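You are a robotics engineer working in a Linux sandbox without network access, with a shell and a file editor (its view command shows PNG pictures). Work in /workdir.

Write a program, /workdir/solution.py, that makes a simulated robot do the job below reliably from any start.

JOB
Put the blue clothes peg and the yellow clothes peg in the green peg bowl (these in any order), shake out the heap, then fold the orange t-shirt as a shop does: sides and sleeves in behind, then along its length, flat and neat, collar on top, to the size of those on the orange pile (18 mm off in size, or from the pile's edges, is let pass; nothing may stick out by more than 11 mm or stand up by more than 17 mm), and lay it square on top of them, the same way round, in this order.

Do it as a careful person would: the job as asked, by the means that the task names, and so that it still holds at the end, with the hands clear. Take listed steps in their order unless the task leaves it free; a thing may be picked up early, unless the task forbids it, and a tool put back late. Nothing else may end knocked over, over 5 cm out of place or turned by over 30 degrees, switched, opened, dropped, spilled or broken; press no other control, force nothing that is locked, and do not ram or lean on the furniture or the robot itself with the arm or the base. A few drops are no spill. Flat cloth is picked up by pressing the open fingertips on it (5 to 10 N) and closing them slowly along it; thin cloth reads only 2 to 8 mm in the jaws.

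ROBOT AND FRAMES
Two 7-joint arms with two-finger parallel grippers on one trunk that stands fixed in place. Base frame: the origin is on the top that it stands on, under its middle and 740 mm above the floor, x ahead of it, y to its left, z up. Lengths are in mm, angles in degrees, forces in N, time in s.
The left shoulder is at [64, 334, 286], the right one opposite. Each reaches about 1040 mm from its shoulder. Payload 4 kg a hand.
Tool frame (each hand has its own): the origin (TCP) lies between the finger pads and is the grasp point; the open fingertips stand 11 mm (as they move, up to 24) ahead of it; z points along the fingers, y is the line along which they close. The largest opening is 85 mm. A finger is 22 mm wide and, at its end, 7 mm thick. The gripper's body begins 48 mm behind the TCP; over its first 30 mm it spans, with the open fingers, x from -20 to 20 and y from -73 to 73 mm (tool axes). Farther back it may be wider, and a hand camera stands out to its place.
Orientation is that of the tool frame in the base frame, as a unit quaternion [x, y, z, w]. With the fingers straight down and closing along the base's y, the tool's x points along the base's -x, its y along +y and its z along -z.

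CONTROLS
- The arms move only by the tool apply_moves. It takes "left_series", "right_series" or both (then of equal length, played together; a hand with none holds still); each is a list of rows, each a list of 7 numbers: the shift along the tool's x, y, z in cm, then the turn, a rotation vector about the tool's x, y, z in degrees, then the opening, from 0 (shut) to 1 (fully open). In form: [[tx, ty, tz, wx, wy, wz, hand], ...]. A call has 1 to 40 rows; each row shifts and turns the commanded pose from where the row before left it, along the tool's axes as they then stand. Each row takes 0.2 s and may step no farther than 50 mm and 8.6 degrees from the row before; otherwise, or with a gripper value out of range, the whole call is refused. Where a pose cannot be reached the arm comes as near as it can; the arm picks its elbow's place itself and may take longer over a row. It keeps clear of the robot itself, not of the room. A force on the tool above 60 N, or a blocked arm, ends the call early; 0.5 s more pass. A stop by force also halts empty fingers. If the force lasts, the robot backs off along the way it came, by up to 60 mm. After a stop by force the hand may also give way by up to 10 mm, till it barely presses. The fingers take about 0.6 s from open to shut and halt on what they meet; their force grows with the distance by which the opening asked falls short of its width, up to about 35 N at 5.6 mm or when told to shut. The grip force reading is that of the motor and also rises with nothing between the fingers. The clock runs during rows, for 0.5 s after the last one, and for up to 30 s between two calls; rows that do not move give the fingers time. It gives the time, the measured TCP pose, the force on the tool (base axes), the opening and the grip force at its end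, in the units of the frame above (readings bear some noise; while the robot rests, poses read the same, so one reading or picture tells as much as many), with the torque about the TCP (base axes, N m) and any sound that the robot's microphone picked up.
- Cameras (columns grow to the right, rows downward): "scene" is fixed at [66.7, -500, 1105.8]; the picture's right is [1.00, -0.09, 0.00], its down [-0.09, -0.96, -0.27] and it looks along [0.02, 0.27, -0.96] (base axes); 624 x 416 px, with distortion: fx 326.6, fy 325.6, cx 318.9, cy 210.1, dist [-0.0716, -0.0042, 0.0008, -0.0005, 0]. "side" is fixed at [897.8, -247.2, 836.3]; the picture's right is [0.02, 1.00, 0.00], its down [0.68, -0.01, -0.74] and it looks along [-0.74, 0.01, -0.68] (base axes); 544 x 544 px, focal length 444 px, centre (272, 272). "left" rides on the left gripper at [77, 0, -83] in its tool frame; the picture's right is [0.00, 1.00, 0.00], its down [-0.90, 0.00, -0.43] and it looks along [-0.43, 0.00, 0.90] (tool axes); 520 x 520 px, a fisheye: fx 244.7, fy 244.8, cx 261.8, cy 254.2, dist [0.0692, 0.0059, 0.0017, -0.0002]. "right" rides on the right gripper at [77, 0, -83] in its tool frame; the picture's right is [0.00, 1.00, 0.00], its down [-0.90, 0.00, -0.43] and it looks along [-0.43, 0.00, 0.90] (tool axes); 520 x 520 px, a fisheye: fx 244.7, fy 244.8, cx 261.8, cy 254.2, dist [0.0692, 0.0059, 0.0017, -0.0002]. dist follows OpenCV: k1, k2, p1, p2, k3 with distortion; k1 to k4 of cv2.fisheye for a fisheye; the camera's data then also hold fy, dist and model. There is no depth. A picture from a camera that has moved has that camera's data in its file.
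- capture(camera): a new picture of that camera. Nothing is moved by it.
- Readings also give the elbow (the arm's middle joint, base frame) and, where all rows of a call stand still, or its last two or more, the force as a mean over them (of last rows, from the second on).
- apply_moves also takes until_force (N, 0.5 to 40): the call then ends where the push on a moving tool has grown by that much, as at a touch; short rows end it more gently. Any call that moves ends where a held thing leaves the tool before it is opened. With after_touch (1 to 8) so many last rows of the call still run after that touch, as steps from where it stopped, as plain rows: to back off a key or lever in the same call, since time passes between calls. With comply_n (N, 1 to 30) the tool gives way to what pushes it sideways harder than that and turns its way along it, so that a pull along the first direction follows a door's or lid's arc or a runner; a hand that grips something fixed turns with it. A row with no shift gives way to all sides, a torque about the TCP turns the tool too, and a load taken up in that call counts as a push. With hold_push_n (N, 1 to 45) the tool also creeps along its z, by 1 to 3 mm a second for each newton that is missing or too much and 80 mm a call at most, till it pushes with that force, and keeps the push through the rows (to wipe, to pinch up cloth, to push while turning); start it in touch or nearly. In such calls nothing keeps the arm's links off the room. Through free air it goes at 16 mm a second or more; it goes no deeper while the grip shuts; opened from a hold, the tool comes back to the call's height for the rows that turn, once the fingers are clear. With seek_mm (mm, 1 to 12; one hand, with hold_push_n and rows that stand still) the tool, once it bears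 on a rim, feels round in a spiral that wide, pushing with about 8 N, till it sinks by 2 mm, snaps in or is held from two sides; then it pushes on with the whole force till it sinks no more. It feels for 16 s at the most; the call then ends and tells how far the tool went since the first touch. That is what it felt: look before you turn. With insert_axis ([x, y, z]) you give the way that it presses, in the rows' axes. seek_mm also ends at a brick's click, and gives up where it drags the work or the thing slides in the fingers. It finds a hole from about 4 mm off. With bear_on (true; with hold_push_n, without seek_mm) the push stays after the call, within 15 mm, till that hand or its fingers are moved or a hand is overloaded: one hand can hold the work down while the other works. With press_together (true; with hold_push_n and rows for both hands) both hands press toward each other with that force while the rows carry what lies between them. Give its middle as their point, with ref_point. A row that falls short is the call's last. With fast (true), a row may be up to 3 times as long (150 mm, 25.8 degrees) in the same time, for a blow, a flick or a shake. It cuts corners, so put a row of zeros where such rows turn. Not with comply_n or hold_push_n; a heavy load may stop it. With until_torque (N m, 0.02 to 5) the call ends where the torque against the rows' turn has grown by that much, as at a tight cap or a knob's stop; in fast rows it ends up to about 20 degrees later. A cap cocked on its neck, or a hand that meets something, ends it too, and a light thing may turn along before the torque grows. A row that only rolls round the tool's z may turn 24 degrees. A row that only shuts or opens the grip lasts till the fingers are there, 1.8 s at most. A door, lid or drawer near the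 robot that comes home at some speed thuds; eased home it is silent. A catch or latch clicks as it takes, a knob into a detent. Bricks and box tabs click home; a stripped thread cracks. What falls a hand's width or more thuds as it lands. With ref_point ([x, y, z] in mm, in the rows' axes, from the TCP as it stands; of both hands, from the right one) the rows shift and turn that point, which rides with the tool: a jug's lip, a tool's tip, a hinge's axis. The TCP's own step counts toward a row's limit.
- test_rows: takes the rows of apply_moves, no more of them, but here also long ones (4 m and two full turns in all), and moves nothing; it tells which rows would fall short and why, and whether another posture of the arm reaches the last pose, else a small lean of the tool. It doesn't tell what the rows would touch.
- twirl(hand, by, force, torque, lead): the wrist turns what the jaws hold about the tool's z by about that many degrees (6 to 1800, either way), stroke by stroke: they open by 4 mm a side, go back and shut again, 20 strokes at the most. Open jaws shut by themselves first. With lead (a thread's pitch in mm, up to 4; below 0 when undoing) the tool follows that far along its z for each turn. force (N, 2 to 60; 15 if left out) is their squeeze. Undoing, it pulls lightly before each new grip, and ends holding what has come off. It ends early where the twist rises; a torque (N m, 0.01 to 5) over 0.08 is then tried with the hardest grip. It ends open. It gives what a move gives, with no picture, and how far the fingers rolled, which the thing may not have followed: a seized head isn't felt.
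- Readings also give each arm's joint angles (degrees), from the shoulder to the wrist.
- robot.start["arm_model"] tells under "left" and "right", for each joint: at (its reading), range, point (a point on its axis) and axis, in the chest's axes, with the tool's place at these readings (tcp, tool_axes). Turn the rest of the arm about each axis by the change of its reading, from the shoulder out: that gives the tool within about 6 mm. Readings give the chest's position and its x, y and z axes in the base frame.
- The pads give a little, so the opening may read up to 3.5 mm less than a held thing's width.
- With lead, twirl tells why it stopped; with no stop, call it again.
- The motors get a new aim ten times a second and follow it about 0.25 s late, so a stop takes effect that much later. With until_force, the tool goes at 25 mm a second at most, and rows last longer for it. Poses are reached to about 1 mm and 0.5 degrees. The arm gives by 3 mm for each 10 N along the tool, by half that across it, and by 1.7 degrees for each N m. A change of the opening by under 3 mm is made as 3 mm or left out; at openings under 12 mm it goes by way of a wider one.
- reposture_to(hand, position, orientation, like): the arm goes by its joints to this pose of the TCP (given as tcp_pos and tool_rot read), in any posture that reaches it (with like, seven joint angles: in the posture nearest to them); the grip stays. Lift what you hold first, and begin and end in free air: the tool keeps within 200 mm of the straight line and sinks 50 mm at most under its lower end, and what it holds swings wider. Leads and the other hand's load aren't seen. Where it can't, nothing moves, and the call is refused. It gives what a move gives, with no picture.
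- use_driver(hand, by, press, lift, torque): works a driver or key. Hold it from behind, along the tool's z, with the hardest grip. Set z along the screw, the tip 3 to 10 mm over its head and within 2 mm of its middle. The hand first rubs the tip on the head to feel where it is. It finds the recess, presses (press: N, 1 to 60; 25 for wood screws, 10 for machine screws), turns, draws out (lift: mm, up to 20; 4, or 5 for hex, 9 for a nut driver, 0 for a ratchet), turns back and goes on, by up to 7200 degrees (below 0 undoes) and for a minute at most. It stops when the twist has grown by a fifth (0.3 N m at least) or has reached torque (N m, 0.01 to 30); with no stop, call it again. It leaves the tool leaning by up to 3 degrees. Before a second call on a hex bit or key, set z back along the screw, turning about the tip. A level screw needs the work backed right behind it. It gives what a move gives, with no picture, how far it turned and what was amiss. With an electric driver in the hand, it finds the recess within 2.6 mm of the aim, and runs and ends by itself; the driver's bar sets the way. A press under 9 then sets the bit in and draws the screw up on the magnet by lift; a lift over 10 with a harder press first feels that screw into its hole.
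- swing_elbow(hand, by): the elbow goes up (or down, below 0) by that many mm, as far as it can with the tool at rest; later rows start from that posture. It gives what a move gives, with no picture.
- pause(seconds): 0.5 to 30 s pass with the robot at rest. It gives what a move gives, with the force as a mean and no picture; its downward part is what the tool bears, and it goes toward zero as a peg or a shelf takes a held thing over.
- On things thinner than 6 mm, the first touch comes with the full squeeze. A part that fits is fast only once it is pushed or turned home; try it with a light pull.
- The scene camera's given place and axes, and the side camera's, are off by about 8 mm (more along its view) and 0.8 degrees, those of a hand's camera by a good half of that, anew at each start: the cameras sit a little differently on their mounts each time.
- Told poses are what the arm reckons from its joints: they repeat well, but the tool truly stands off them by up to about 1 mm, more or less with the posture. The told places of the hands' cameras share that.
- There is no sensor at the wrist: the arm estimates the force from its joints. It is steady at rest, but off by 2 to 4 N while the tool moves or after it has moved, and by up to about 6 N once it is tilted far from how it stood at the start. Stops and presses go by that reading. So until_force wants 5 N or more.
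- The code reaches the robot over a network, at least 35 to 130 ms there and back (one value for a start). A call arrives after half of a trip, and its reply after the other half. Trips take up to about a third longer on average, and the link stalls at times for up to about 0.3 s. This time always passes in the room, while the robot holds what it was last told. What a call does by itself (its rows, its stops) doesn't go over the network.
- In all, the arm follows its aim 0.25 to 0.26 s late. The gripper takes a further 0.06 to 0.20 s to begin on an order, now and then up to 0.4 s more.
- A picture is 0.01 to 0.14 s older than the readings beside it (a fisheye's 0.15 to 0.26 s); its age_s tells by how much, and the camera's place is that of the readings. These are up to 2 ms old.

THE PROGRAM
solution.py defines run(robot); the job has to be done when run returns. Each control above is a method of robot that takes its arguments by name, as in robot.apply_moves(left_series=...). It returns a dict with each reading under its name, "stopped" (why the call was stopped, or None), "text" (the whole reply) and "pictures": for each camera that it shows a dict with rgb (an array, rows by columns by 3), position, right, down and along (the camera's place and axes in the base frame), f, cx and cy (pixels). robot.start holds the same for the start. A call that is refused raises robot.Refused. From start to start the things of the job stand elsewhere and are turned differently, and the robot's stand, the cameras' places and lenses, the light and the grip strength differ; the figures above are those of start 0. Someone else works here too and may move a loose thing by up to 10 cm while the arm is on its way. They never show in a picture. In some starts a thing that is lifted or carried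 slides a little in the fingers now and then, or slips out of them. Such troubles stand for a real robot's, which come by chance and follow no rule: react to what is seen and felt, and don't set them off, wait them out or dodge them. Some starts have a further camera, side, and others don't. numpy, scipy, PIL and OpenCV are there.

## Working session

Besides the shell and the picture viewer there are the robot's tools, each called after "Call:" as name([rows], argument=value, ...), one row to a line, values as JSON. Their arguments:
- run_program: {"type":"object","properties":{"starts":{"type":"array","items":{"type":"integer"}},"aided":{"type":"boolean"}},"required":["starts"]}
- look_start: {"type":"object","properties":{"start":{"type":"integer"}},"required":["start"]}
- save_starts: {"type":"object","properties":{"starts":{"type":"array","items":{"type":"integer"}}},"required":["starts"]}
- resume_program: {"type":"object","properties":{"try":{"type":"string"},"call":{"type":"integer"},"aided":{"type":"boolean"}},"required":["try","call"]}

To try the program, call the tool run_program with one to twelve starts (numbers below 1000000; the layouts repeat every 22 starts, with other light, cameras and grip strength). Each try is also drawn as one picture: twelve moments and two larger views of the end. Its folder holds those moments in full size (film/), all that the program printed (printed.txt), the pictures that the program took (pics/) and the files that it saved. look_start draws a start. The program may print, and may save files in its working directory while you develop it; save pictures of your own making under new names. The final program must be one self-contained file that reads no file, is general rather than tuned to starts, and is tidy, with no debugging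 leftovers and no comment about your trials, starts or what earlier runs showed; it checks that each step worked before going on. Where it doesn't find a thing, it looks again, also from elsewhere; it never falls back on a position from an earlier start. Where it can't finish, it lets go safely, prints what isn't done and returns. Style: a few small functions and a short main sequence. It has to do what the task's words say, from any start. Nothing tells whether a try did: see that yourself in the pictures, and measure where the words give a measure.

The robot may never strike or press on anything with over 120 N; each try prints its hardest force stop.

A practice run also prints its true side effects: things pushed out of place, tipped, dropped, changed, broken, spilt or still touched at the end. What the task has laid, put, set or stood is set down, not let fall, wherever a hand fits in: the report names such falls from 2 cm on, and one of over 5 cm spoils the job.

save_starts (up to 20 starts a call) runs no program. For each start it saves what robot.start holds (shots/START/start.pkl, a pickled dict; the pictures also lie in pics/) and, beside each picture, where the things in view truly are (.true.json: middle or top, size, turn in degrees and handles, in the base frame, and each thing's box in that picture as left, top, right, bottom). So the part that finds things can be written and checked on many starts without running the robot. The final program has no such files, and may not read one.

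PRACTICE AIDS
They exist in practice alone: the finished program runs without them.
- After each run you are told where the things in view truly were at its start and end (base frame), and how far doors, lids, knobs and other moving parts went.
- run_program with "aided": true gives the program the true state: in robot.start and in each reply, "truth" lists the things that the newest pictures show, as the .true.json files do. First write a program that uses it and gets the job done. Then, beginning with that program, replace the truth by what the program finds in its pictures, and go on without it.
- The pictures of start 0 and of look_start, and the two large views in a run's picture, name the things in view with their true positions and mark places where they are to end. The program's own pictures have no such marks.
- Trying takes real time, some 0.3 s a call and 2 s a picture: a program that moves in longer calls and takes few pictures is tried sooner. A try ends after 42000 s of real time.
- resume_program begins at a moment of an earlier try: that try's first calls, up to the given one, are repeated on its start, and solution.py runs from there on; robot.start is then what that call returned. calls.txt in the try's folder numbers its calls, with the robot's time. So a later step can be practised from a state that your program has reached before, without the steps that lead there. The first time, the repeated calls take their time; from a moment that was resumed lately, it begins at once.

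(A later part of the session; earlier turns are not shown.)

View /workdir/pics/t.png

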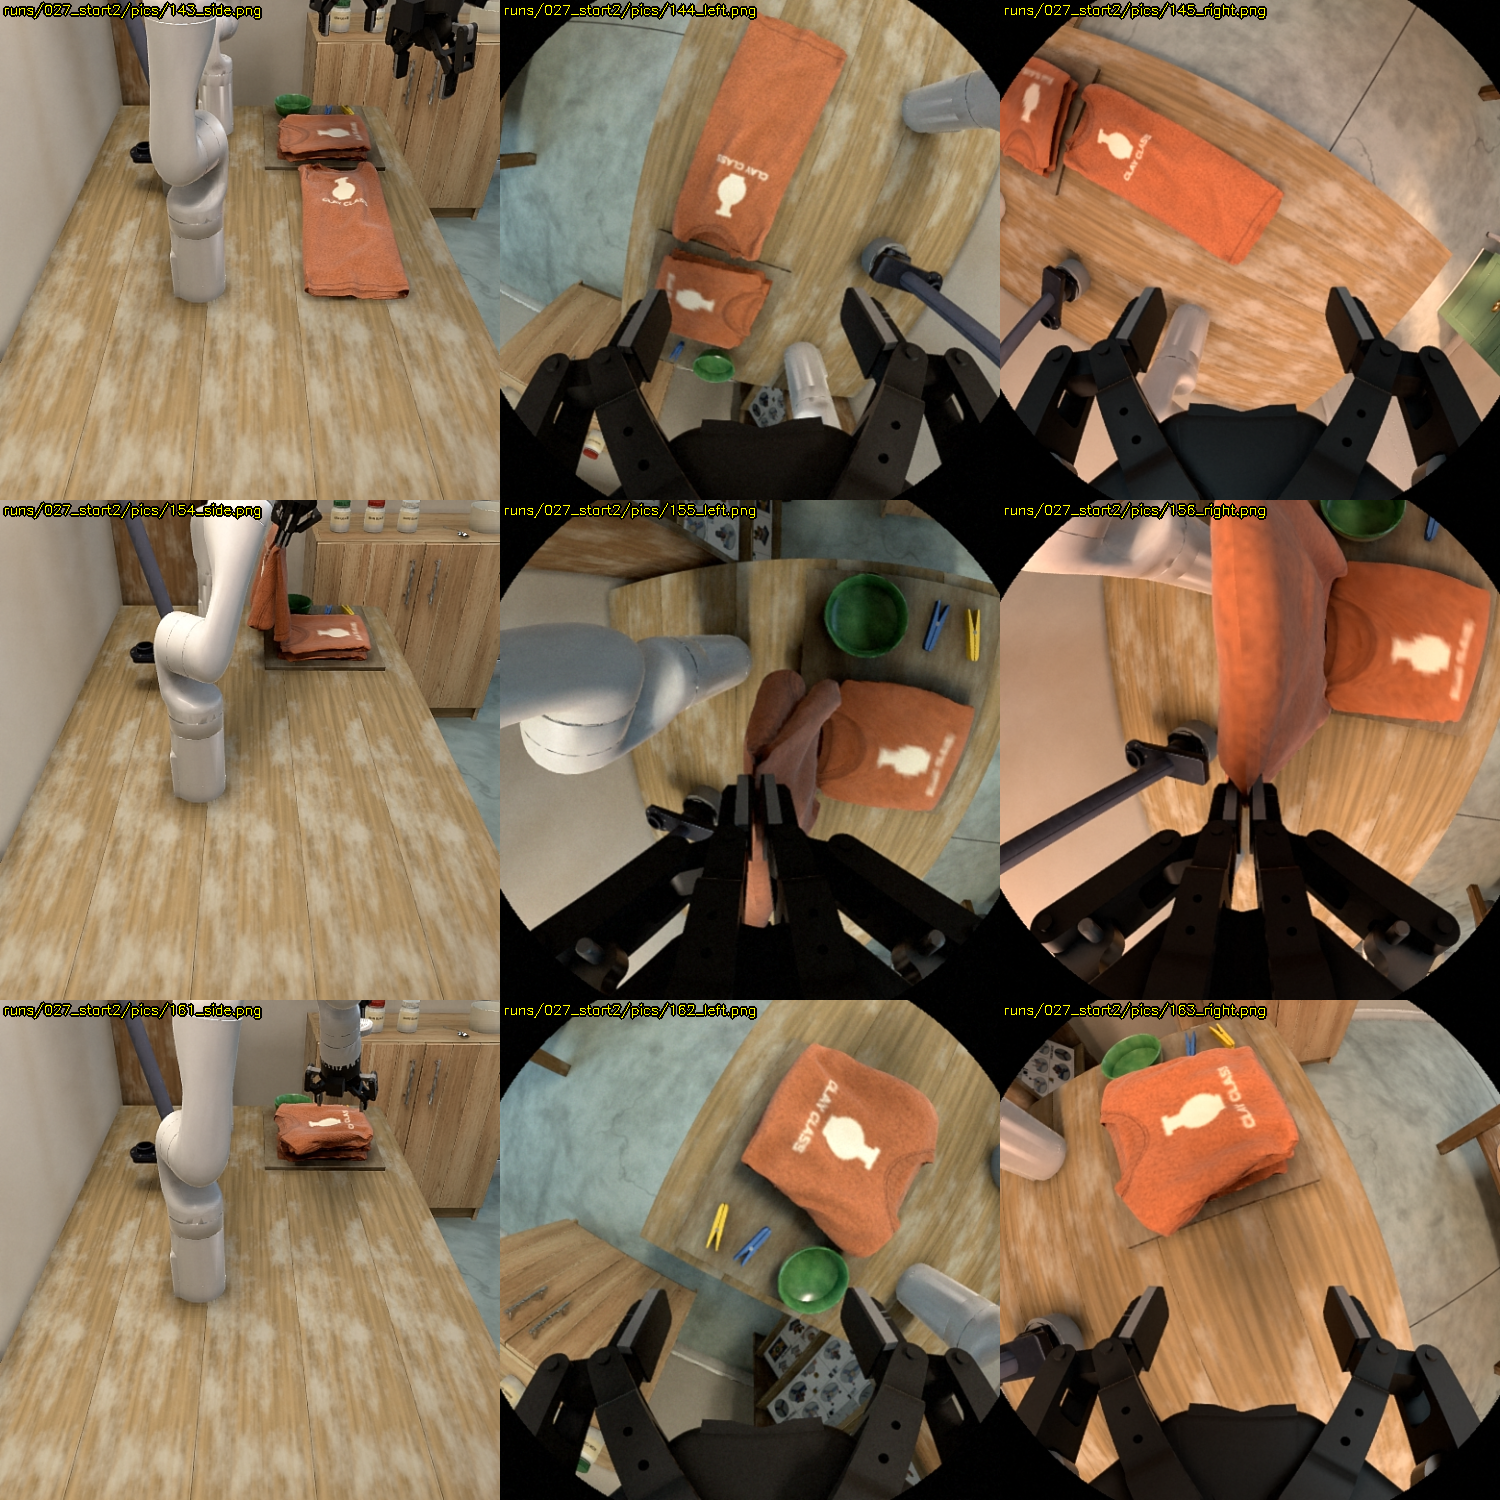

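```bash
cd /workdir && ls && ls src dev && cat src/a_motion.py && cat src/b_rig.py
```

```text
__pycache__
cam.py
dev
k.py
mk.sh
mont.py
mx.sh
off.py
pics
py
runs
shots
show.sh
solution.py
src
start0
tv.py
dev:
e1.py
e10.py
e2.py
e3.py
e4.py
e5.py
e6.py
e7.py
e8.py
e9.py
kin.py
lib0.py
model.py
spy.py
util.py

src:
a_motion.py
b_rig.py
from collections import namedtuple

import cv2
import numpy as np
from scipy import ndimage, optimize
from scipy.spatial.transform import Rotation

HANDS = ("left", "right")
OTHER = {"left": "right", "right": "left"}
SIDE = {"left": 1, "right": -1}
UP = np.array([0.0, 0.0, 1.0])
JAWS = 85.0


class Setback(Exception):
    """A step did not work out."""


# ---------------------------------------------------------------- geometry

def vec(*parts):
    return np.array(parts, float)


def unit(v):
    return np.asarray(v, float) / np.linalg.norm(v)


def at(point, z):
    return vec(point[0], point[1], z)


def heading(v):
    return np.degrees(np.arctan2(v[1], v[0]))


def toward(angle):
    return vec(np.cos(np.radians(angle)), np.sin(np.radians(angle)), 0)


def turn(axis, angle):
    return Rotation.from_rotvec(unit(axis) * np.radians(angle)).as_matrix()


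def aim(azimuth, elevation, roll=0.0):
    """Tool axes with the fingers pointing this way; without roll the camera is on top."""
    level = np.column_stack([UP, vec(0, -1, 0), vec(1, 0, 0)])
    return turn(UP, azimuth) @ turn(vec(0, -1, 0), elevation) @ level @ turn(UP, roll)


def tip_reach(opening):
    """How far the fingertips stand ahead of the TCP."""
    return np.interp(opening, [0, 25, 38, 51, 68, 85], [24.4, 24.1, 23.1, 21.2, 17.4, 11.4])


# ---------------------------------------------------------------- arms

Step = namedtuple("Step", "pos rot opening rows", defaults=(None, None, None, 1))


def filled(way, start):
    """The way with all that its steps leave out taken from the step before."""
    steps = [start]
    for step in way:
        steps.append(Step(*[old if new is None else new for old, new in zip(steps[-1], step)]))
    return steps[1:]


def sampled(way, parts=8):
    """Positions and axes at even parts of each leg of a way."""
    share = np.arange(1, parts + 1)[:, None] / parts
    pos, rot = [way[0].pos[None]], [way[0].rot[None]]
    for a, b in zip(way, way[1:]):
        pos.append(a.pos + share * (b.pos - a.pos))
        rot.append(a.rot @ Rotation.from_rotvec(share * Rotation.from_matrix(a.rot.T @ b.rot).as_rotvec()).as_matrix())
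    return np.concatenate(pos), np.concatenate(rot)


class Chain:
    """Kinematics of one arm, for many postures at once."""

    HAND_BALLS = np.array([[0, 0, -240], [0, 0, -170], [0, 0, -110], [0, 40, -65], [0, -40, -65],
                           [77, 0, -88], [55, 25, -165], [55, -25, -165]], float)
    RADII = np.array([48, 48, 48, 48, 44, 42, 42, 42, 42, 44, 42, 24, 24, 24, 24, 24], float)

    def __init__(self, model, chest):
        self.rest = np.radians(model["at"])
        self.low, self.high = np.radians(model["range"]).T
        self.points = np.array(model["point"]) + chest
        self.axes = np.array([unit(a) for a in model["axis"]])
        self.tcp = np.array(model["tcp"]) + chest
        self.tool = Rotation.from_matrix(np.array(model["tool_axes"]).T).as_matrix()
        self.cross = np.array([np.cross(np.eye(3), a) for a in self.axes])
        self.foot = at(self.points[0], 0)

    def place(self, q):
        """TCP, tool axes, joint points and joint axes."""
        change = (q - self.rest)[..., None, None]
        turns = np.eye(3) + np.sin(change) * self.cross + (1 - np.cos(change)) * (self.cross @ self.cross)
        rot, shift = np.eye(3)[None], np.zeros((len(q), 3))
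        points, axes = np.empty((2, len(q), 7, 3))
        for i in range(7):
            points[:, i], axes[:, i] = rot @ self.points[i] + shift, rot @ self.axes[i]
            rot = rot @ turns[:, i]
            shift = points[:, i] - rot @ self.points[i]
        return rot @ self.tcp + shift, rot @ self.tool, points, axes

    def solve(self, q, pos, rot, rounds):
        """Least joint motion to a pose, as the arm itself does it, and what is left over in mm."""
        for _ in range(rounds):
            tcp, tool, points, axes = self.place(q)
            miss = np.hstack([(pos - tcp) / 300, Rotation.from_matrix(rot @ tool.swapaxes(1, 2)).as_rotvec()])
            jac = np.concatenate([np.cross(axes, tcp[:, None] - points) / 300, axes], 2)
            step = (jac @ np.linalg.solve(jac.swapaxes(1, 2) @ jac + 5e-4 * np.eye(6), miss[..., None]))[..., 0]
            step /= np.maximum(1, 2 * np.abs(step).max(1, keepdims=True))
            q = np.clip(q + step, self.low, self.high)
        return q, 300 * np.linalg.norm(miss, axis=1)

    def balls(self, q):
        """Middles of the balls that cover the arm."""
        tcp, tool, points, _ = self.place(q)
        share = np.arange(1, 5)[:, None] / 4
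        links = [points[:, a, None] + share * (points[:, b, None] - points[:, a, None]) for a, b in ((1, 3), (3, 5))]
        return np.concatenate(links + [tcp[:, None] + self.HAND_BALLS @ tool.swapaxes(1, 2)], 1)

    def postures(self, pos, rot):
        """Postures with the elbow up that reach a pose."""
        bearing = np.radians(heading(pos - 310 * rot[:, 2] - self.foot)) * self.axes[0, 2]
        seeds = [[bearing + swing, 0.6, swing * 1.2, 1.6, twist, bend, roll]
                 for swing in (-0.7, -0.35, 0, 0.35, 0.7) for twist, bend in ((0, 0.9), (0, -0.9)) for roll in (-2, 0, 2)]
        q, miss = self.solve(np.array(seeds), pos, rot, 16)
        return q[miss < 1]


class Rig:
    """Both arms: readings, planning of postures and moves."""

    def __init__(self, robot):
        self.robot, self.state = robot, robot.start
        chest = vec(*robot.start["chest position"])
        self.chain = {h: Chain(robot.start["arm_model"][h], chest) for h in HANDS}
        self.asked = {h: self.opening(h) for h in HANDS}
        self.posts = {"mast": (vec(0, 0), 25, 2000), "mast foot": (vec(30, 0), 45, 110)}
        self.walls = []

    def pos(self, hand):
        return vec(*self.state[hand + "_tcp_pos"])

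    def rot(self, hand):
        return Rotation.from_quat(self.state[hand + "_tool_rot"]).as_matrix()

    def opening(self, hand):
        return self.state[hand + "_opening"]

    def force(self, hand):
        return vec(*self.state[hand + "_contact_force"])

    def joints(self, hand):
        return np.radians([self.state[hand + "_joint angles"]])

    def here(self, hand):
        return Step(self.pos(hand), self.rot(hand), self.asked[hand])

    def look(self, camera):
        return self.robot.capture(camera=camera)["pictures"][camera]

    def wait(self, seconds):
        self.state = self.robot.pause(seconds=seconds)

    def move(self, ways, pace=48.0, **options):
        """Plays the hands' ways together, leg by leg, at `pace` mm a row at most."""
        count = max(len(way) for way in ways.values())
        ways = {h: filled([Step()] + way + [Step()] * (count - len(way)), self.here(h)) for h, way in ways.items()}
        series = {h: [] for h in ways}
        for i in range(count):
            legs = {h: (w[i], w[i + 1], Rotation.from_matrix(w[i].rot.T @ w[i + 1].rot).as_rotvec()) for h, w in ways.items()}
            rows = int(np.ceil(max(max(np.linalg.norm(b.pos - a.pos) / pace, b.rows,
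                                       np.degrees(np.linalg.norm(spin)) / max(8.4, pace / 5.9)) for a, b, spin in legs.values())))
            for h, (a, b, spin) in legs.items():
                for k in range(rows):
                    axes = a.rot @ Rotation.from_rotvec(spin * k / rows).as_matrix()
                    opening = np.clip((a.opening + (b.opening - a.opening) * (k + 1) / rows) / JAWS, 0, 1)
                    series[h].append(np.r_[(b.pos - a.pos) @ axes / rows / 10, np.degrees(spin) / rows, opening].tolist())
        for first in range(0, len(series[h]), 40):
            part = {h: rows[first:first + 40] for h, rows in series.items()}
            fast = {"fast": True} if pace > 50 else {}
            self.state = self.robot.apply_moves(**{h + "_series": rows for h, rows in part.items()}, **options, **fast)
            self.asked.update({h: rows[-1][6] * JAWS for h, rows in part.items()})
            if self.state["stopped"]:
                return False
        return all(np.linalg.norm(self.pos(h) - way[-1].pos) < 15 for h, way in ways.items())

    def room(self, hand, q, others):
        """How well postures keep off joint limits and obstacles: below 0 they do not, 1 is ample."""
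        chain = self.chain[hand]
        balls = chain.balls(q)
        gaps = [balls[..., 2] + 12]
        for centre, radius, height in [*self.posts.values(), (self.chain[OTHER[hand]].foot[:2], 55, 335)]:
            gaps.append(np.hypot(np.maximum(np.linalg.norm(balls[..., :2] - centre, axis=2) - radius, 0),
                                 np.maximum(balls[..., 2] - height, 0)))
        own = np.hypot(np.linalg.norm(balls[..., :2] - chain.foot[:2], axis=2), np.maximum(balls[..., 2] - 286, 0)) - 52
        gaps.append(np.where(np.arange(len(Chain.RADII)) > 5, own, 999))
        gaps += [(balls - point) @ normal for point, normal in self.walls]
        if others is not None:
            gaps.append((np.linalg.norm(balls[:, :, None] - others, axis=3) - Chain.RADII).min(2))
        clear = (np.min(gaps, 0) - Chain.RADII).min(1)
        slack = np.degrees(np.minimum(q - chain.low, chain.high - q)) / vec(25, 15, 25, 8, 25, 12, 20)
        return np.minimum((clear - 10) / 40, slack.min(1) - 0.1), balls

    def trace(self, hand, q, ways, others=None):
        """Follows one way for each posture: the least room on it, the last postures and the balls all along."""
        cache = {id(way): way for way in ways}
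        cache = {key: sampled(way) for key, way in cache.items()}
        pos, rot = (np.stack([cache[id(way)][k] for way in ways], 1) for k in (0, 1))
        least, track = np.ones(len(q)), []
        for k in range(len(pos)):
            q, miss = self.chain[hand].solve(q, pos[k], rot[k], 3)
            room, balls = self.room(hand, q, None if others is None else others[min(k, len(others) - 1)])
            least = np.minimum(least, np.where(miss > 6, -miss / 20, room))
            track.append(balls)
        return least, q, np.stack(track, 1)

    def standing(self, hand):
        return self.chain[hand].balls(self.joints(hand))

    def plan(self, hand, ways, others=None):
        """The best of several ways (earlier ones are preferred) and the posture to begin it in."""
        starts = [self.chain[hand].postures(way[0].pos, way[0].rot) for way in ways]
        which = np.concatenate([np.full(len(q), i) for i, q in enumerate(starts)]).astype(int)
        if not len(which):
            return Plan(-99, ways[0], None, None)
        starts = np.concatenate(starts)
        room, ends, track = self.trace(hand, starts, [ways[i] for i in which], others)
        awkward = (np.abs(starts[:, 2]) + np.abs(ends[:, 2])) / 8 + np.abs(starts - self.joints(hand)).max(1) / 12
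        best = np.argmax(room + 2 * np.minimum(room, 0.25) - awkward - 0.4 * which / len(ways))
        return Plan(room[best], ways[which[best]], starts[best], track[best])

    def enter(self, hand, plan):
        """Brings the hand to the first pose of a plan: straight if that leaves it room, else by its joints."""
        first = plan.way[0]
        if plan.posture is None:
            raise Setback("a pose is out of reach")
        room, q, _ = self.trace(hand, self.joints(hand), [[self.here(hand), first]], self.standing(OTHER[hand]))
        rest = self.trace(hand, q, [plan.way])[0]
        if min(room[0], rest[0]) > min(plan.room, 0.6) - 0.1 and np.abs(q - plan.posture)[0, :3].max() < 0.6:
            self.move({hand: [first]})
        else:
            self.state = self.robot.reposture_to(hand=hand, position=first.pos.tolist(), like=np.degrees(plan.posture).tolist(),
                                                 orientation=Rotation.from_matrix(first.rot).as_quat().tolist())

    def ready(self, choices):
        """Picks for each hand one of its ways, to be played together, and goes to their beginnings."""
        plans = {}
        for hand, ways in choices.items():
            other = OTHER[hand]
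            others = plans[other].track if other in plans else None if other in choices else self.standing(other)
            plans[hand] = self.plan(hand, [filled(way, self.here(hand)) for way in ways], others)
        for hand, plan in plans.items():
            self.enter(hand, plan)
        return {hand: plan.way for hand, plan in plans.items()}


Plan = namedtuple("Plan", "room way posture track")
```

```bash
cd /workdir && cat dev/spy.py dev/util.py dev/e10.py mx.sh show.sh tv.py cam.py off.py
```

```text
MODEL={'left': {'at': [46.03, 36.11, 3.66, 42.81, -2.17, 101.08, 136.5], 'range': [[-175.0, 175.0], [-126.0, 126.0], [-175.0, 175.0], [2.0, 145.0], [-175.0, 175.0], [-117.0, 117.0], [-175.0, 175.0]], 'point': [[60.0, 330.0, -128.3], [63.9, 333.7, 0.0], [154.5, 248.9, 170.0], [236.3, 155.0, 339.7], [380.3, 9.6, 379.7], [455.6, -62.0, 400.2], [455.6, -62.2, 232.7]], 'axis': [[0.0, 0.0, -1.0], [0.7197, 0.6943, 0.0], [0.4092, -0.4241, 0.8079], [0.6824, 0.7301, 0.0376], [0.7118, -0.6753, 0.193], [0.6882, 0.7255, 0.0004], [0.0009, -0.0003, -1.0]], 'slides': [False, False, False, False, False, False, False], 'tcp': [455.8, -62.2, 90.7], 'tool_axes': [[-1.0, -0.0002, -0.0009], [-0.0002, 1.0, -0.0003], [0.0009, -0.0003, -1.0]]}, 'right': {'at': [-4.93, 27.28, 40.69, 75.53, -17.42, 83.31, -135.69], 'range': [[-175.0, 175.0], [-126.0, 126.0], [-175.0, 175.0], [2.0, 145.0], [-175.0, 175.0], [-117.0, 117.0], [-175.0, 175.0]], 'point': [[60.0, -330.0, -128.3], [59.5, -335.4, 0.0], [155.0, -350.0, 187.0], [255.2, -353.8, 372.1], [407.3, -494.1, 346.4], [482.6, -567.6, 334.2], [482.8, -567.9, 166.8]], 'axis': [[0.0, 0.0, 1.0], [0.0859, 0.9963, 0.0], [-0.4566, 0.0394, -0.8888], [0.6425, 0.7057, -0.2988], [-0.71, 0.6948, 0.1144], [0.6993, 0.7148, -0.0014], [-0.0006, 0.0025, 1.0]],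 'slides': [False, False, False, False, False, False, False], 'tcp': [482.9, -568.2, 24.7], 'tool_axes': [[-1.0, 0.0011, -0.0006], [0.0011, 1.0, -0.0025], [0.0006, -0.0025, -1.0]]}}
import time, json, traceback
def log(*a):
    with open("log.txt","a") as f: print(*a,file=f)
def I(v): return np.round(np.asarray(v,float)).astype(int).tolist()
class Spy:
    def __init__(s,robot):
        s.r=robot; s.start=dict(robot.start); s.start.setdefault('arm_model',MODEL); s.Refused=robot.Refused; s.t0=time.time(); s.n=0; s.last=s.start; s.things={}; s.note(s.start)
    def note(s,r,quiet=False):
        for t in r.get('truth') or []:
            if t['name']=='folded orange t-shirt' and t['centre'][2]<30: continue
            s.things[t['name']]=t
            if t['name']=='orange t-shirt':
                line=f"      T {I(t['own_corners'])} neck {I(t['neck'])} open {t['lies_open']} top {t['top_z']} C{I(np.array(t['corners'])[:,:2])}".replace(', ',',')
                if line!=s.__dict__.get("line") and not quiet: log(line)
                s.line=line
    def __getattr__(s,name):
        def call(**kw):
            s.n+=1
            try: r=getattr(s.r,name)(**kw)
            except s.Refused as e: log(s.n,name,'REFUSED',e); raise
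            if name=='test_rows': return r
            r={**{k:v for k,v in s.last.items() if k not in('truth','arm_model')},**r}; s.last=r
            hs=[h for h in HANDS if h+'_series' in kw or kw.get('hand')==h]
            log(f"{s.n} [{r['clock']:.0f}|{time.time()-s.t0:.0f}] {name[:5]} {kw.get('camera','')}",(r['stopped'] or '')[:90],*[f"{h[0].upper()}{I(r[h+'_tcp_pos'])} o{r[h+'_opening']} F{I(r[h+'_contact_force'])} q{I(r[h+'_joint angles'])}".replace(', ',',') for h in hs])
            s.note(r,name=="capture")
            with open('texts.txt','a') as f: print(s.n,name,[l for l in r.get('text','').split('\n') if not l.startswith(('left_','right_','chest','clock'))],file=f)
            if name=='capture':
                with open('caps.jsonl','a') as f: print(json.dumps({'n':s.n,'camera':kw['camera'],**{k:v for k,v in r.items() if k not in('pictures','text')}},default=lambda o:np.asarray(o).tolist()),file=f)
            return r
        return call
_plan=Rig.plan
def plan_logged(self,hand,ways,*a,**k):
    t=time.process_time(); p=_plan(self,hand,ways,*a,**k)
    log('   plan',hand,'room %.2f'%p.room,'way',[i for i,w in enumerate(ways) if w is p.way],'of',len(ways),'cpu %.2f'%(time.process_time()-t)); return p
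Rig.plan=plan_logged
def begin(robot):
    spy=Spy(robot); rig=Rig(spy)
    for h in HANDS:
        if rig.opening(h)<16: rig.asked[h]=0.
    return rig,spy

def truth(spy): 
    t=spy.things['orange t-shirt']; return np.array(t['own_corners']),vec(*t['neck'])
def upright(close,lean=None,tilt=0):
    """fingers down, closing along heading `close`; the wrist leans toward heading `lean`"""
    R=aim(close+90,-90)
    return R if not tilt else turn(toward(lean+90),tilt)@R
def xpinch(rig,targets,opening=50,push=7):
    ch={}
    for h,(p,Rs) in targets.items():
        ch[h]=[[Step(at(p,90)-R[:,2]*tip_reach(opening),R,opening),Step(at(p,3+11*abs(R[2,0]))-R[:,2]*tip_reach(opening))] for R in Rs]
    w=rig.ready(ch); rig.move({h:v[1:] for h,v in w.items()})
    rig.move({h:[Step(rows=3),Step(opening=0,rows=8),Step(rows=2)] for h in w},hold_push_n=push)
def view(rig,hand,p,z=380):
    a=heading(vec(*p[:2],0)-rig.chain[hand].foot)
    rig.ready({hand:[[Step(at(p,z)+toward(a)*80,aim(a,-80),85)]]})
    return rig.look(hand)
def tip(p,z,R,o=0): return at(p,z)-R[:,2]*tip_reach(o)
def views(rig):
    rig.move({'left':[Step(vec(330,-30,380),aim(-70,-85),85)],'right':[Step(vec(400,-300,380),aim(30,-85),85)]})
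    rig.look('side');rig.look('left');rig.look('right')
def qpinch(rig,P,Rs,o=40,z=-0.5):
    rig.move({h:[Step(tip(P[h],60,Rs[h],o),Rs[h],o),Step(tip(P[h],z+9,Rs[h],o)),Step(tip(P[h],z,Rs[h],o),rows=2),Step(rows=1),Step(tip(P[h],z,Rs[h],0),opening=0,rows=4),Step(rows=1)] for h in P})
def pair(c,z,az,half,tilt=0,o=0):
    """hands on the fold line; az = direction in which the fold leads"""
    out={}
    for h in HANDS:
        R=turn(toward(az+90),tilt)@aim(az+90,-90)
        out[h]=Step(tip(vec(*c,0)+SIDE[h]*half*toward(az+90),z,R,o),R,o)
    return out
def ways(*ps): return {h:[p[h] for p in ps] for h in HANDS}
def looks(rig): rig.look('side');rig.look('left');rig.look('right')
def tuck(rig,P,Rs,s,H=175,o=40,rows=1):
    z=0.5
    rig.move({h:[Step(tip(P[h],60,Rs[h],o),Rs[h],o),Step(tip(P[h],z+9,Rs[h],o)),Step(tip(P[h],z,Rs[h],o),rows=2)] for h in P})
    rig.move({h:[Step(tip(P[h],z+1,Rs[h],0),opening=0,rows=rows)] for h in P})
    rig.move({h:[Step(tip(vec(*P[h])+(s*(H-10),SIDE[h]*2),H,Rs[h])),Step(tip(vec(*P[h])+(0,SIDE[h]*2),25,Rs[h])),Step(tip(vec(*P[h])+(-s*12,SIDE[h]*2),7,Rs[h]),rows=2)] for h in HANDS},pace=40)
    rig.move({h:[Step(tip(vec(*P[h])+(-s*20,0),14,Rs[h]),opening=36,rows=2),Step(tip(vec(*P[h])+(-s*25,0),60,Rs[h]),rows=2)] for h in HANDS})
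def run(robot):
    rig,spy=begin(robot)
    tuck(rig,{'left':(455,70),'right':(421,-335)},{'left':aim(-90,-90),'right':turn(vec(0,1,0),5)@aim(90,-90)},-1,185)
    tuck(rig,{'left':(295,76),'right':(268,-335)},{'left':aim(-90,-90),'right':turn(vec(0,1,0),12)@aim(90,-90)},1,170)
    views(rig)
    c=(358,-128);az=-93;H=80;o=50
    W=ways(pair(c,70,az,H,0,o),pair(c,12,az,H,0,o),pair(c,1,az,H,0,o),pair(c,3,az,H,0,0),pair(c,250,az,H),pair((330,50),310,-45,H,5),pair((215,219),290,1,H,20),pair((422,222),85,1,H,20),pair((440,222),68,1,H,20))
    w=rig.ready({'left':[W['left']],'right':[W['right']]})
    rig.move({h:w[h][1:3] for h in w})
    rig.move({h:[Step(rows=1),Step(opening=0)] for h in w},hold_push_n=9)
    rig.move({h:w[h][4:5] for h in w},pace=40)
    rig.move({h:w[h][5:7] for h in w},pace=40)
    looks(rig)
    rig.move({h:w[h][7:] for h in w},pace=30)
    rig.move(ways(pair((446,222),70,1,H,20,36),pair((470,222),120,1,H,20,40)),pace=15)
    rig.move({'left':[Step(vec(400,380,280),aim(-60,-80),85)],'right':[Step(vec(340,0,220),aim(70,-60),85)]})
    looks(rig)
#!/bin/bash
cd /workdir; cat src/*.py dev/spy.py dev/util.py dev/$1.py > solution.py; python3 -m py_compile solution.py; date
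#!/bin/bash
cd /workdir; date; R=$(ls -d runs/$1* | head -1)
cat $R/log.txt | cut -c1-260 | uniq | tail -${5:-60}
tail -1 $R/calls.txt
python3 mont.py pics/t.png ${2:-4} ${3:-480} $(ls $R/pics/*.png | grep -v /000_ | tail -${4:-12})
import sys
from cam import *
from mont import mont
x0,x1,y0,y1,res=map(float,sys.argv[1:6])
ims=[grid(top(load(f),x0,x1,y0,y1,res,4),x0,x1,y0,y1,res,50) for f in sys.argv[7:]]
mont(ims,int(sys.argv[6]),'pics/t.png',None,sys.argv[7:])
import numpy as np, cv2, json, pickle
def load(png):
    d=json.load(open(png[:-4]+'.json'))
    for k in ('position','right','down','along'): d[k]=np.array(d[k],float)
    d['rgb']=cv2.imread(png)[:,:,::-1].copy()
    return d
def project(p,P):
    P=np.asarray(P,float); v=P-p['position']
    x,y,z=v@p['right'],v@p['down'],v@p['along']
    k=p.get('dist'); fy=p.get('fy',p['f'])
    if p.get('model')=='fisheye':
        r=np.hypot(x,y)+1e-9; t=np.arctan2(r,z); t2=t*t
        s=t*(1+t2*(k[0]+t2*(k[1]+t2*(k[2]+t2*k[3]))))/r
        a,b=x*s,y*s; ok=t<1.15
    else:
        ok=z>1; z=np.maximum(z,1); a,b=x/z,y/z; r2=a*a+b*b; ok=ok&(r2<2.2)
        if k is not None:
            s=1+r2*(k[0]+r2*(k[1]+r2*k[4]))
            a,b=a*s+2*k[2]*a*b+k[3]*(r2+2*a*a),b*s+k[2]*(r2+2*b*b)+2*k[3]*a*b
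    u,w=p['cx']+p['f']*a,p['cy']+fy*b
    return np.stack([np.where(ok,u,-1e4),np.where(ok,w,-1e4)],-1)
def top(p,x0=-450,x1=950,y0=-1000,y1=700,res=2.,z=0):
    # rows: x falling, cols: y falling
    X,Y=np.meshgrid(np.arange(x1,x0,-res),np.arange(y1,y0,-res),indexing='ij')
    uv=project(p,np.stack([X,Y,np.full_like(X,z)],-1)).astype(np.float32)
    return cv2.remap(p['rgb'],uv[...,0],uv[...,1],cv2.INTER_CUBIC)
def grid(im,x0=-450,x1=950,y0=-1000,y1=700,res=2.,step=100):
    im=im[:,:,::-1].copy(); o=im.copy()
    for x in range(int(np.ceil(x0/step))*step,int(x1)+1,step):
        r=int((x1-x)/res); cv2.line(o,(0,r),(im.shape[1],r),(255,255,0),1)
    for y in range(int(np.ceil(y0/step))*step,int(y1)+1,step):
        c=int((y1-y)/res); cv2.line(o,(c,0),(c,im.shape[0]),(255,255,0),1)
    im=cv2.addWeighted(im,.75,o,.25,0)
    for x in range(int(np.ceil(x0/step))*step,int(x1)+1,step): cv2.putText(im,str(x),(2,int((x1-x)/res)),0,.35,(0,255,255),1)
    for y in range(int(np.ceil(y0/step))*step,int(y1)+1,step): cv2.putText(im,str(y),(int((y1-y)/res),im.shape[0]-4),0,.35,(0,255,255),1)
    return im
import pickle,glob,time
for f in sorted(glob.glob('/workdir/src/*.py')): exec(open(f).read())
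class Fake:
    Refused=KeyError
    def __init__(s,n=0): s.start=pickle.load(open(f'/workdir/shots/{n}/start.pkl','rb'))
def I(v): return np.round(np.asarray(v,float)).astype(int).tolist()
```

```bash
cd /workdir && ls runs && ls start0/pics && cat shots/2/pics/*scene.true.json | head -c 5000; cat mont.py mk.sh k.py
```

```text
003_start0
004_start0
004_start1
004_start2
004_start3
005_start0
005_start1
005_start2
005_start3
005_start4
005_start5
005_start6
005_start7
006_start0
006_start2
006_start3
007_start2
008_start2
009_start2
010_start0
011_start2
012_start2
013_start2
014_start2
015_start2
016_start2
017_start2
018_start2
019_start2
020_start2
021_start2
022_start2
023_start2
024_start2
025_start2
026_start2
027_start2
000_left.json
000_left.png
000_right.json
000_right.png
000_scene.json
000_scene.png
000_side.json
000_side.png
{"time_s": 0.0, "things": [{"name": "blue clothes peg", "centre": [363.0, 19.0, 20.0], "size": [72.0, 18.0, 15.0], "yaw": 83.0, "tilt": 0, "foot_top_z": [12.0, 27.0], "box": [336, 107, 346, 128]}, {"name": "green peg bowl", "centre": [260.0, 8.0, 32.0], "size": [110.0, 110.0, 41.0], "yaw": -84.0, "tilt": 0, "foot_top_z": [12.0, 53.0], "box": [300, 113, 332, 145]}, {"name": "yellow clothes peg", "centre": [423.0, 24.0, 20.0], "size": [72.0, 18.0, 15.0], "yaw": 107.0, "tilt": 0, "foot_top_z": [12.0, 27.0], "box": [348, 100, 365, 119]}, {"name": "orange t-shirt", "centre": [141.0, -650.0, 35.0], "corners": [[260.0, -677.0, 4.0], [125.0, -537.0, 11.0], [29.0, -597.0, 2.0], [132.0, -742.0, 7.0]], "top_z": 131.0, "own_corners": [[221.0, -653.0, 2.0], [145.0, -674.0, 2.0], [122.0, -551.0, 1.0], [203.0, -721.0, 3.0]], "lies_open": 0.18, "neck": [47.0, -601.0, 2.0], "box": [321, 291, 400, 354]}, {"name": "folded orange t-shirt", "centre": [344.0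, -175.0, 43.0], "size": [215.0, 244.0, 21.0], "yaw": 96.0, "tilt": 0, "foot_top_z": [33.0, 53.0], "box": [319, 129, 401, 208]}, {"name": "folded orange t-shirt", "centre": [340.0, -182.0, 22.0], "size": [215.0, 244.0, 21.0], "yaw": 93.0, "tilt": 0, "foot_top_z": [12.0, 33.0], "box": [319, 161, 399, 210]}, {"name": "shirt board", "centre": [333.0, -109.0, 6.0], "size": [380.0, 300.0, 12.0], "yaw": 95.0, "tilt": 0, "foot_top_z": [0.0, 12.0], "box": [285, 90, 414, 222]}]}import cv2, numpy as np, sys
def mont(files, cols, out, w=None, labels=None):
    ims=[]
    for i,f in enumerate(files):
        im=cv2.imread(f) if isinstance(f,str) else f
        if im is None: continue
        if w: im=cv2.resize(im,(w,int(im.shape[0]*w/im.shape[1])),interpolation=cv2.INTER_AREA if w<im.shape[1] else cv2.INTER_CUBIC)
        im=im.copy()
        lab=labels[i] if labels else (f if isinstance(f,str) else str(i))
        cv2.putText(im,str(lab)[-34:],(3,14),0,0.45,(0,0,0),3);cv2.putText(im,str(lab)[-34:],(3,14),0,0.45,(0,255,255),1)
        ims.append(im)
    H=max(i.shape[0] for i in ims);W=max(i.shape[1] for i in ims)
    rows=(len(ims)+cols-1)//cols
    o=np.zeros((H*rows,W*cols,3),np.uint8)
    for i,im in enumerate(ims): o[i//cols*H:i//cols*H+im.shape[0],i%cols*W:i%cols*W+im.shape[1]]=im
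    cv2.imwrite(out,o)
if __name__=='__main__':
    mont(sys.argv[4:],int(sys.argv[2]),sys.argv[1],int(sys.argv[3]) or None)
#!/bin/bash
cat "$@" > /workdir/solution.py
exec(open('dev/lib0.py').read()); exec(open('dev/kin.py').read()); exec(open('dev/model.py').read()); print=builtins.print
```

View /workdir/start0/pics/000_side.png

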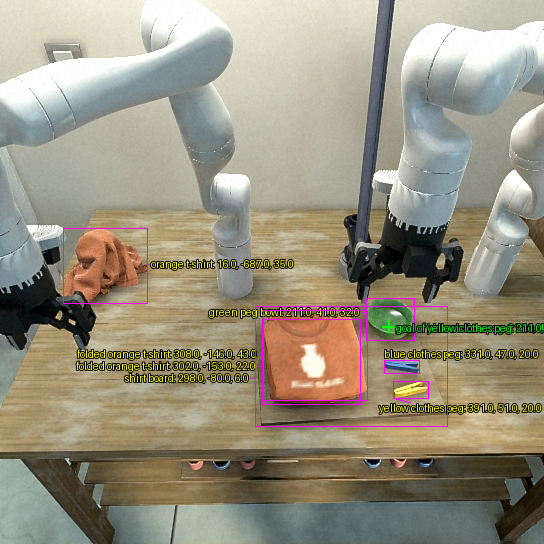

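View /workdir/start0/pics/000_scene.png

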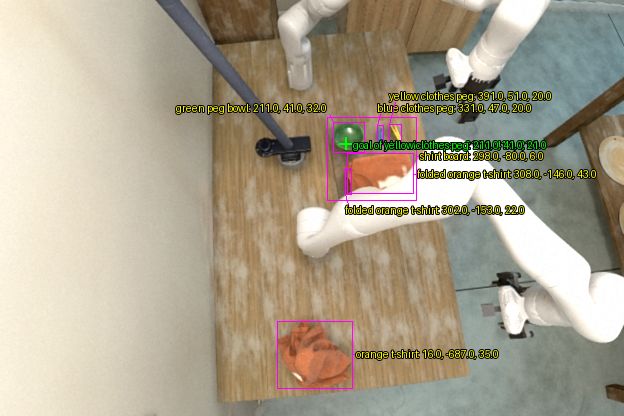

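```bash
cd /workdir && ls runs/019_start2/pics | tail -12; tail -12 runs/019_start2/log.txt | cut -c1-250; cat dev/e6.py dev/e7.py | head -60; ./py tv.py 50 700 -450 200 1 2 $(ls runs/019_start2/pics/*.png | tail -2)
```

```text
121_side.json
121_side.png
122_left.json
122_left.png
123_right.json
123_right.png
128_side.json
128_side.png
129_left.json
129_left.png
130_right.json
130_right.png
      T [[210,-364,119],[455,-322,89],[514,-336,394],[155,-269,450]] neck [376,-288,506] open 0.13 top 534.0
10 [176|142] captu left 
      T [[209,-354,119],[452,-316,89],[512,-338,395],[155,-270,450]] neck [376,-288,506] open 0.13 top 534.0
11 [176|143] captu right 
      T [[208,-345,118],[449,-309,89],[513,-341,396],[155,-271,448]] neck [376,-288,506] open 0.14 top 534.0
12 [182|182] apply   L[198,58,127] o40.0 F[0,1,-1] q[58,16,-6,127,2,36,-65] R[489,63,127] o40.0 F[1,-1,1] q[31,48,-23,71,19,65,-55]
      T [[180,-351,10],[491,-358,8],[569,-25,-48],[171,-3,1]] neck [372,88,2] open 0.88 top 25.0
13 [185|184] apply   R[479,-299,300] o40.0 F[0,0,2] q[-16,18,-27,88,8,76,-12]
14 [188|186] apply   L[330,-31,380] o85.2 F[1,1,-2] q[41,16,-16,75,3,85,14] R[399,-300,380] o84.9 F[0,0,1] q[-26,2,-29,92,-1,82,27]
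15 [188|187] captu side 
16 [188|187] captu left 
17 [188|188] captu right 
def run(robot):
    b=Bot(robot)
    b.move(left=(A(440,0,660),aim(-105,0,180)),tag='turn')
    R=aim(100,0,180)
    goto(b,'right',A(510,-230,330),R)
    b.look('right')
    p=A(*b.truth['own_corners'][3])
    b.move(right=[(p-R[:,2]*70,R,.8),(p+R[:,2]*5,R,.8),(None,None,0.)],tag='grab')
    b.look('right')
    b.move(left=(A(560,60,500),aim(-70,-30,-110)),right=(A(580,-240,450),aim(60,-30,110)),tag='spread')
    b.move(left=(A(620,0,400),aim(-70,-45,-70)),right=(A(620,-340,400),aim(60,-45,70)),tag='spread')
    f0=np.array(b.last['right_contact_force'])
    for k in range(4):
        r=b.move(left=(b.pos('left')+A(0,15,0),),tag='stretch')
        print(r['right_contact_force']-f0)
        if abs(r['right_contact_force'][1]-f0[1])>3: break
    b.look('scene','side','right','left')
def run(robot):
    b=Bot(robot)
    b.move(left=[(A(620,-340,250),aim(-65,-40,-40)),(A(560,-370,70),aim(-65,-40,-20)),(A(230,-370,60),aim(-85,-45,0)),(A(210,-370,32),)],right=[(A(620,-735,250),aim(20,-65,-20)),(A(530,-762,70),aim(60,-75,0)),(A(170,-760,60),aim(80,-70,0)),(A(150,-760,32),)],tag='lay')
    b.look('scene','side')
    b.move(left=[(None,None,.5),(A(260,-250,200),),(A(400,100,300),aim(-40,-60))],right=[(None,None,.5),(A(120,-790,200),),(A(200,-700,400),down(20))],tag='off')
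    b.move(right=(A(420,-570,380),aim(180,-80,180),1.),tag='view')
    b.look('scene','side','right')
```

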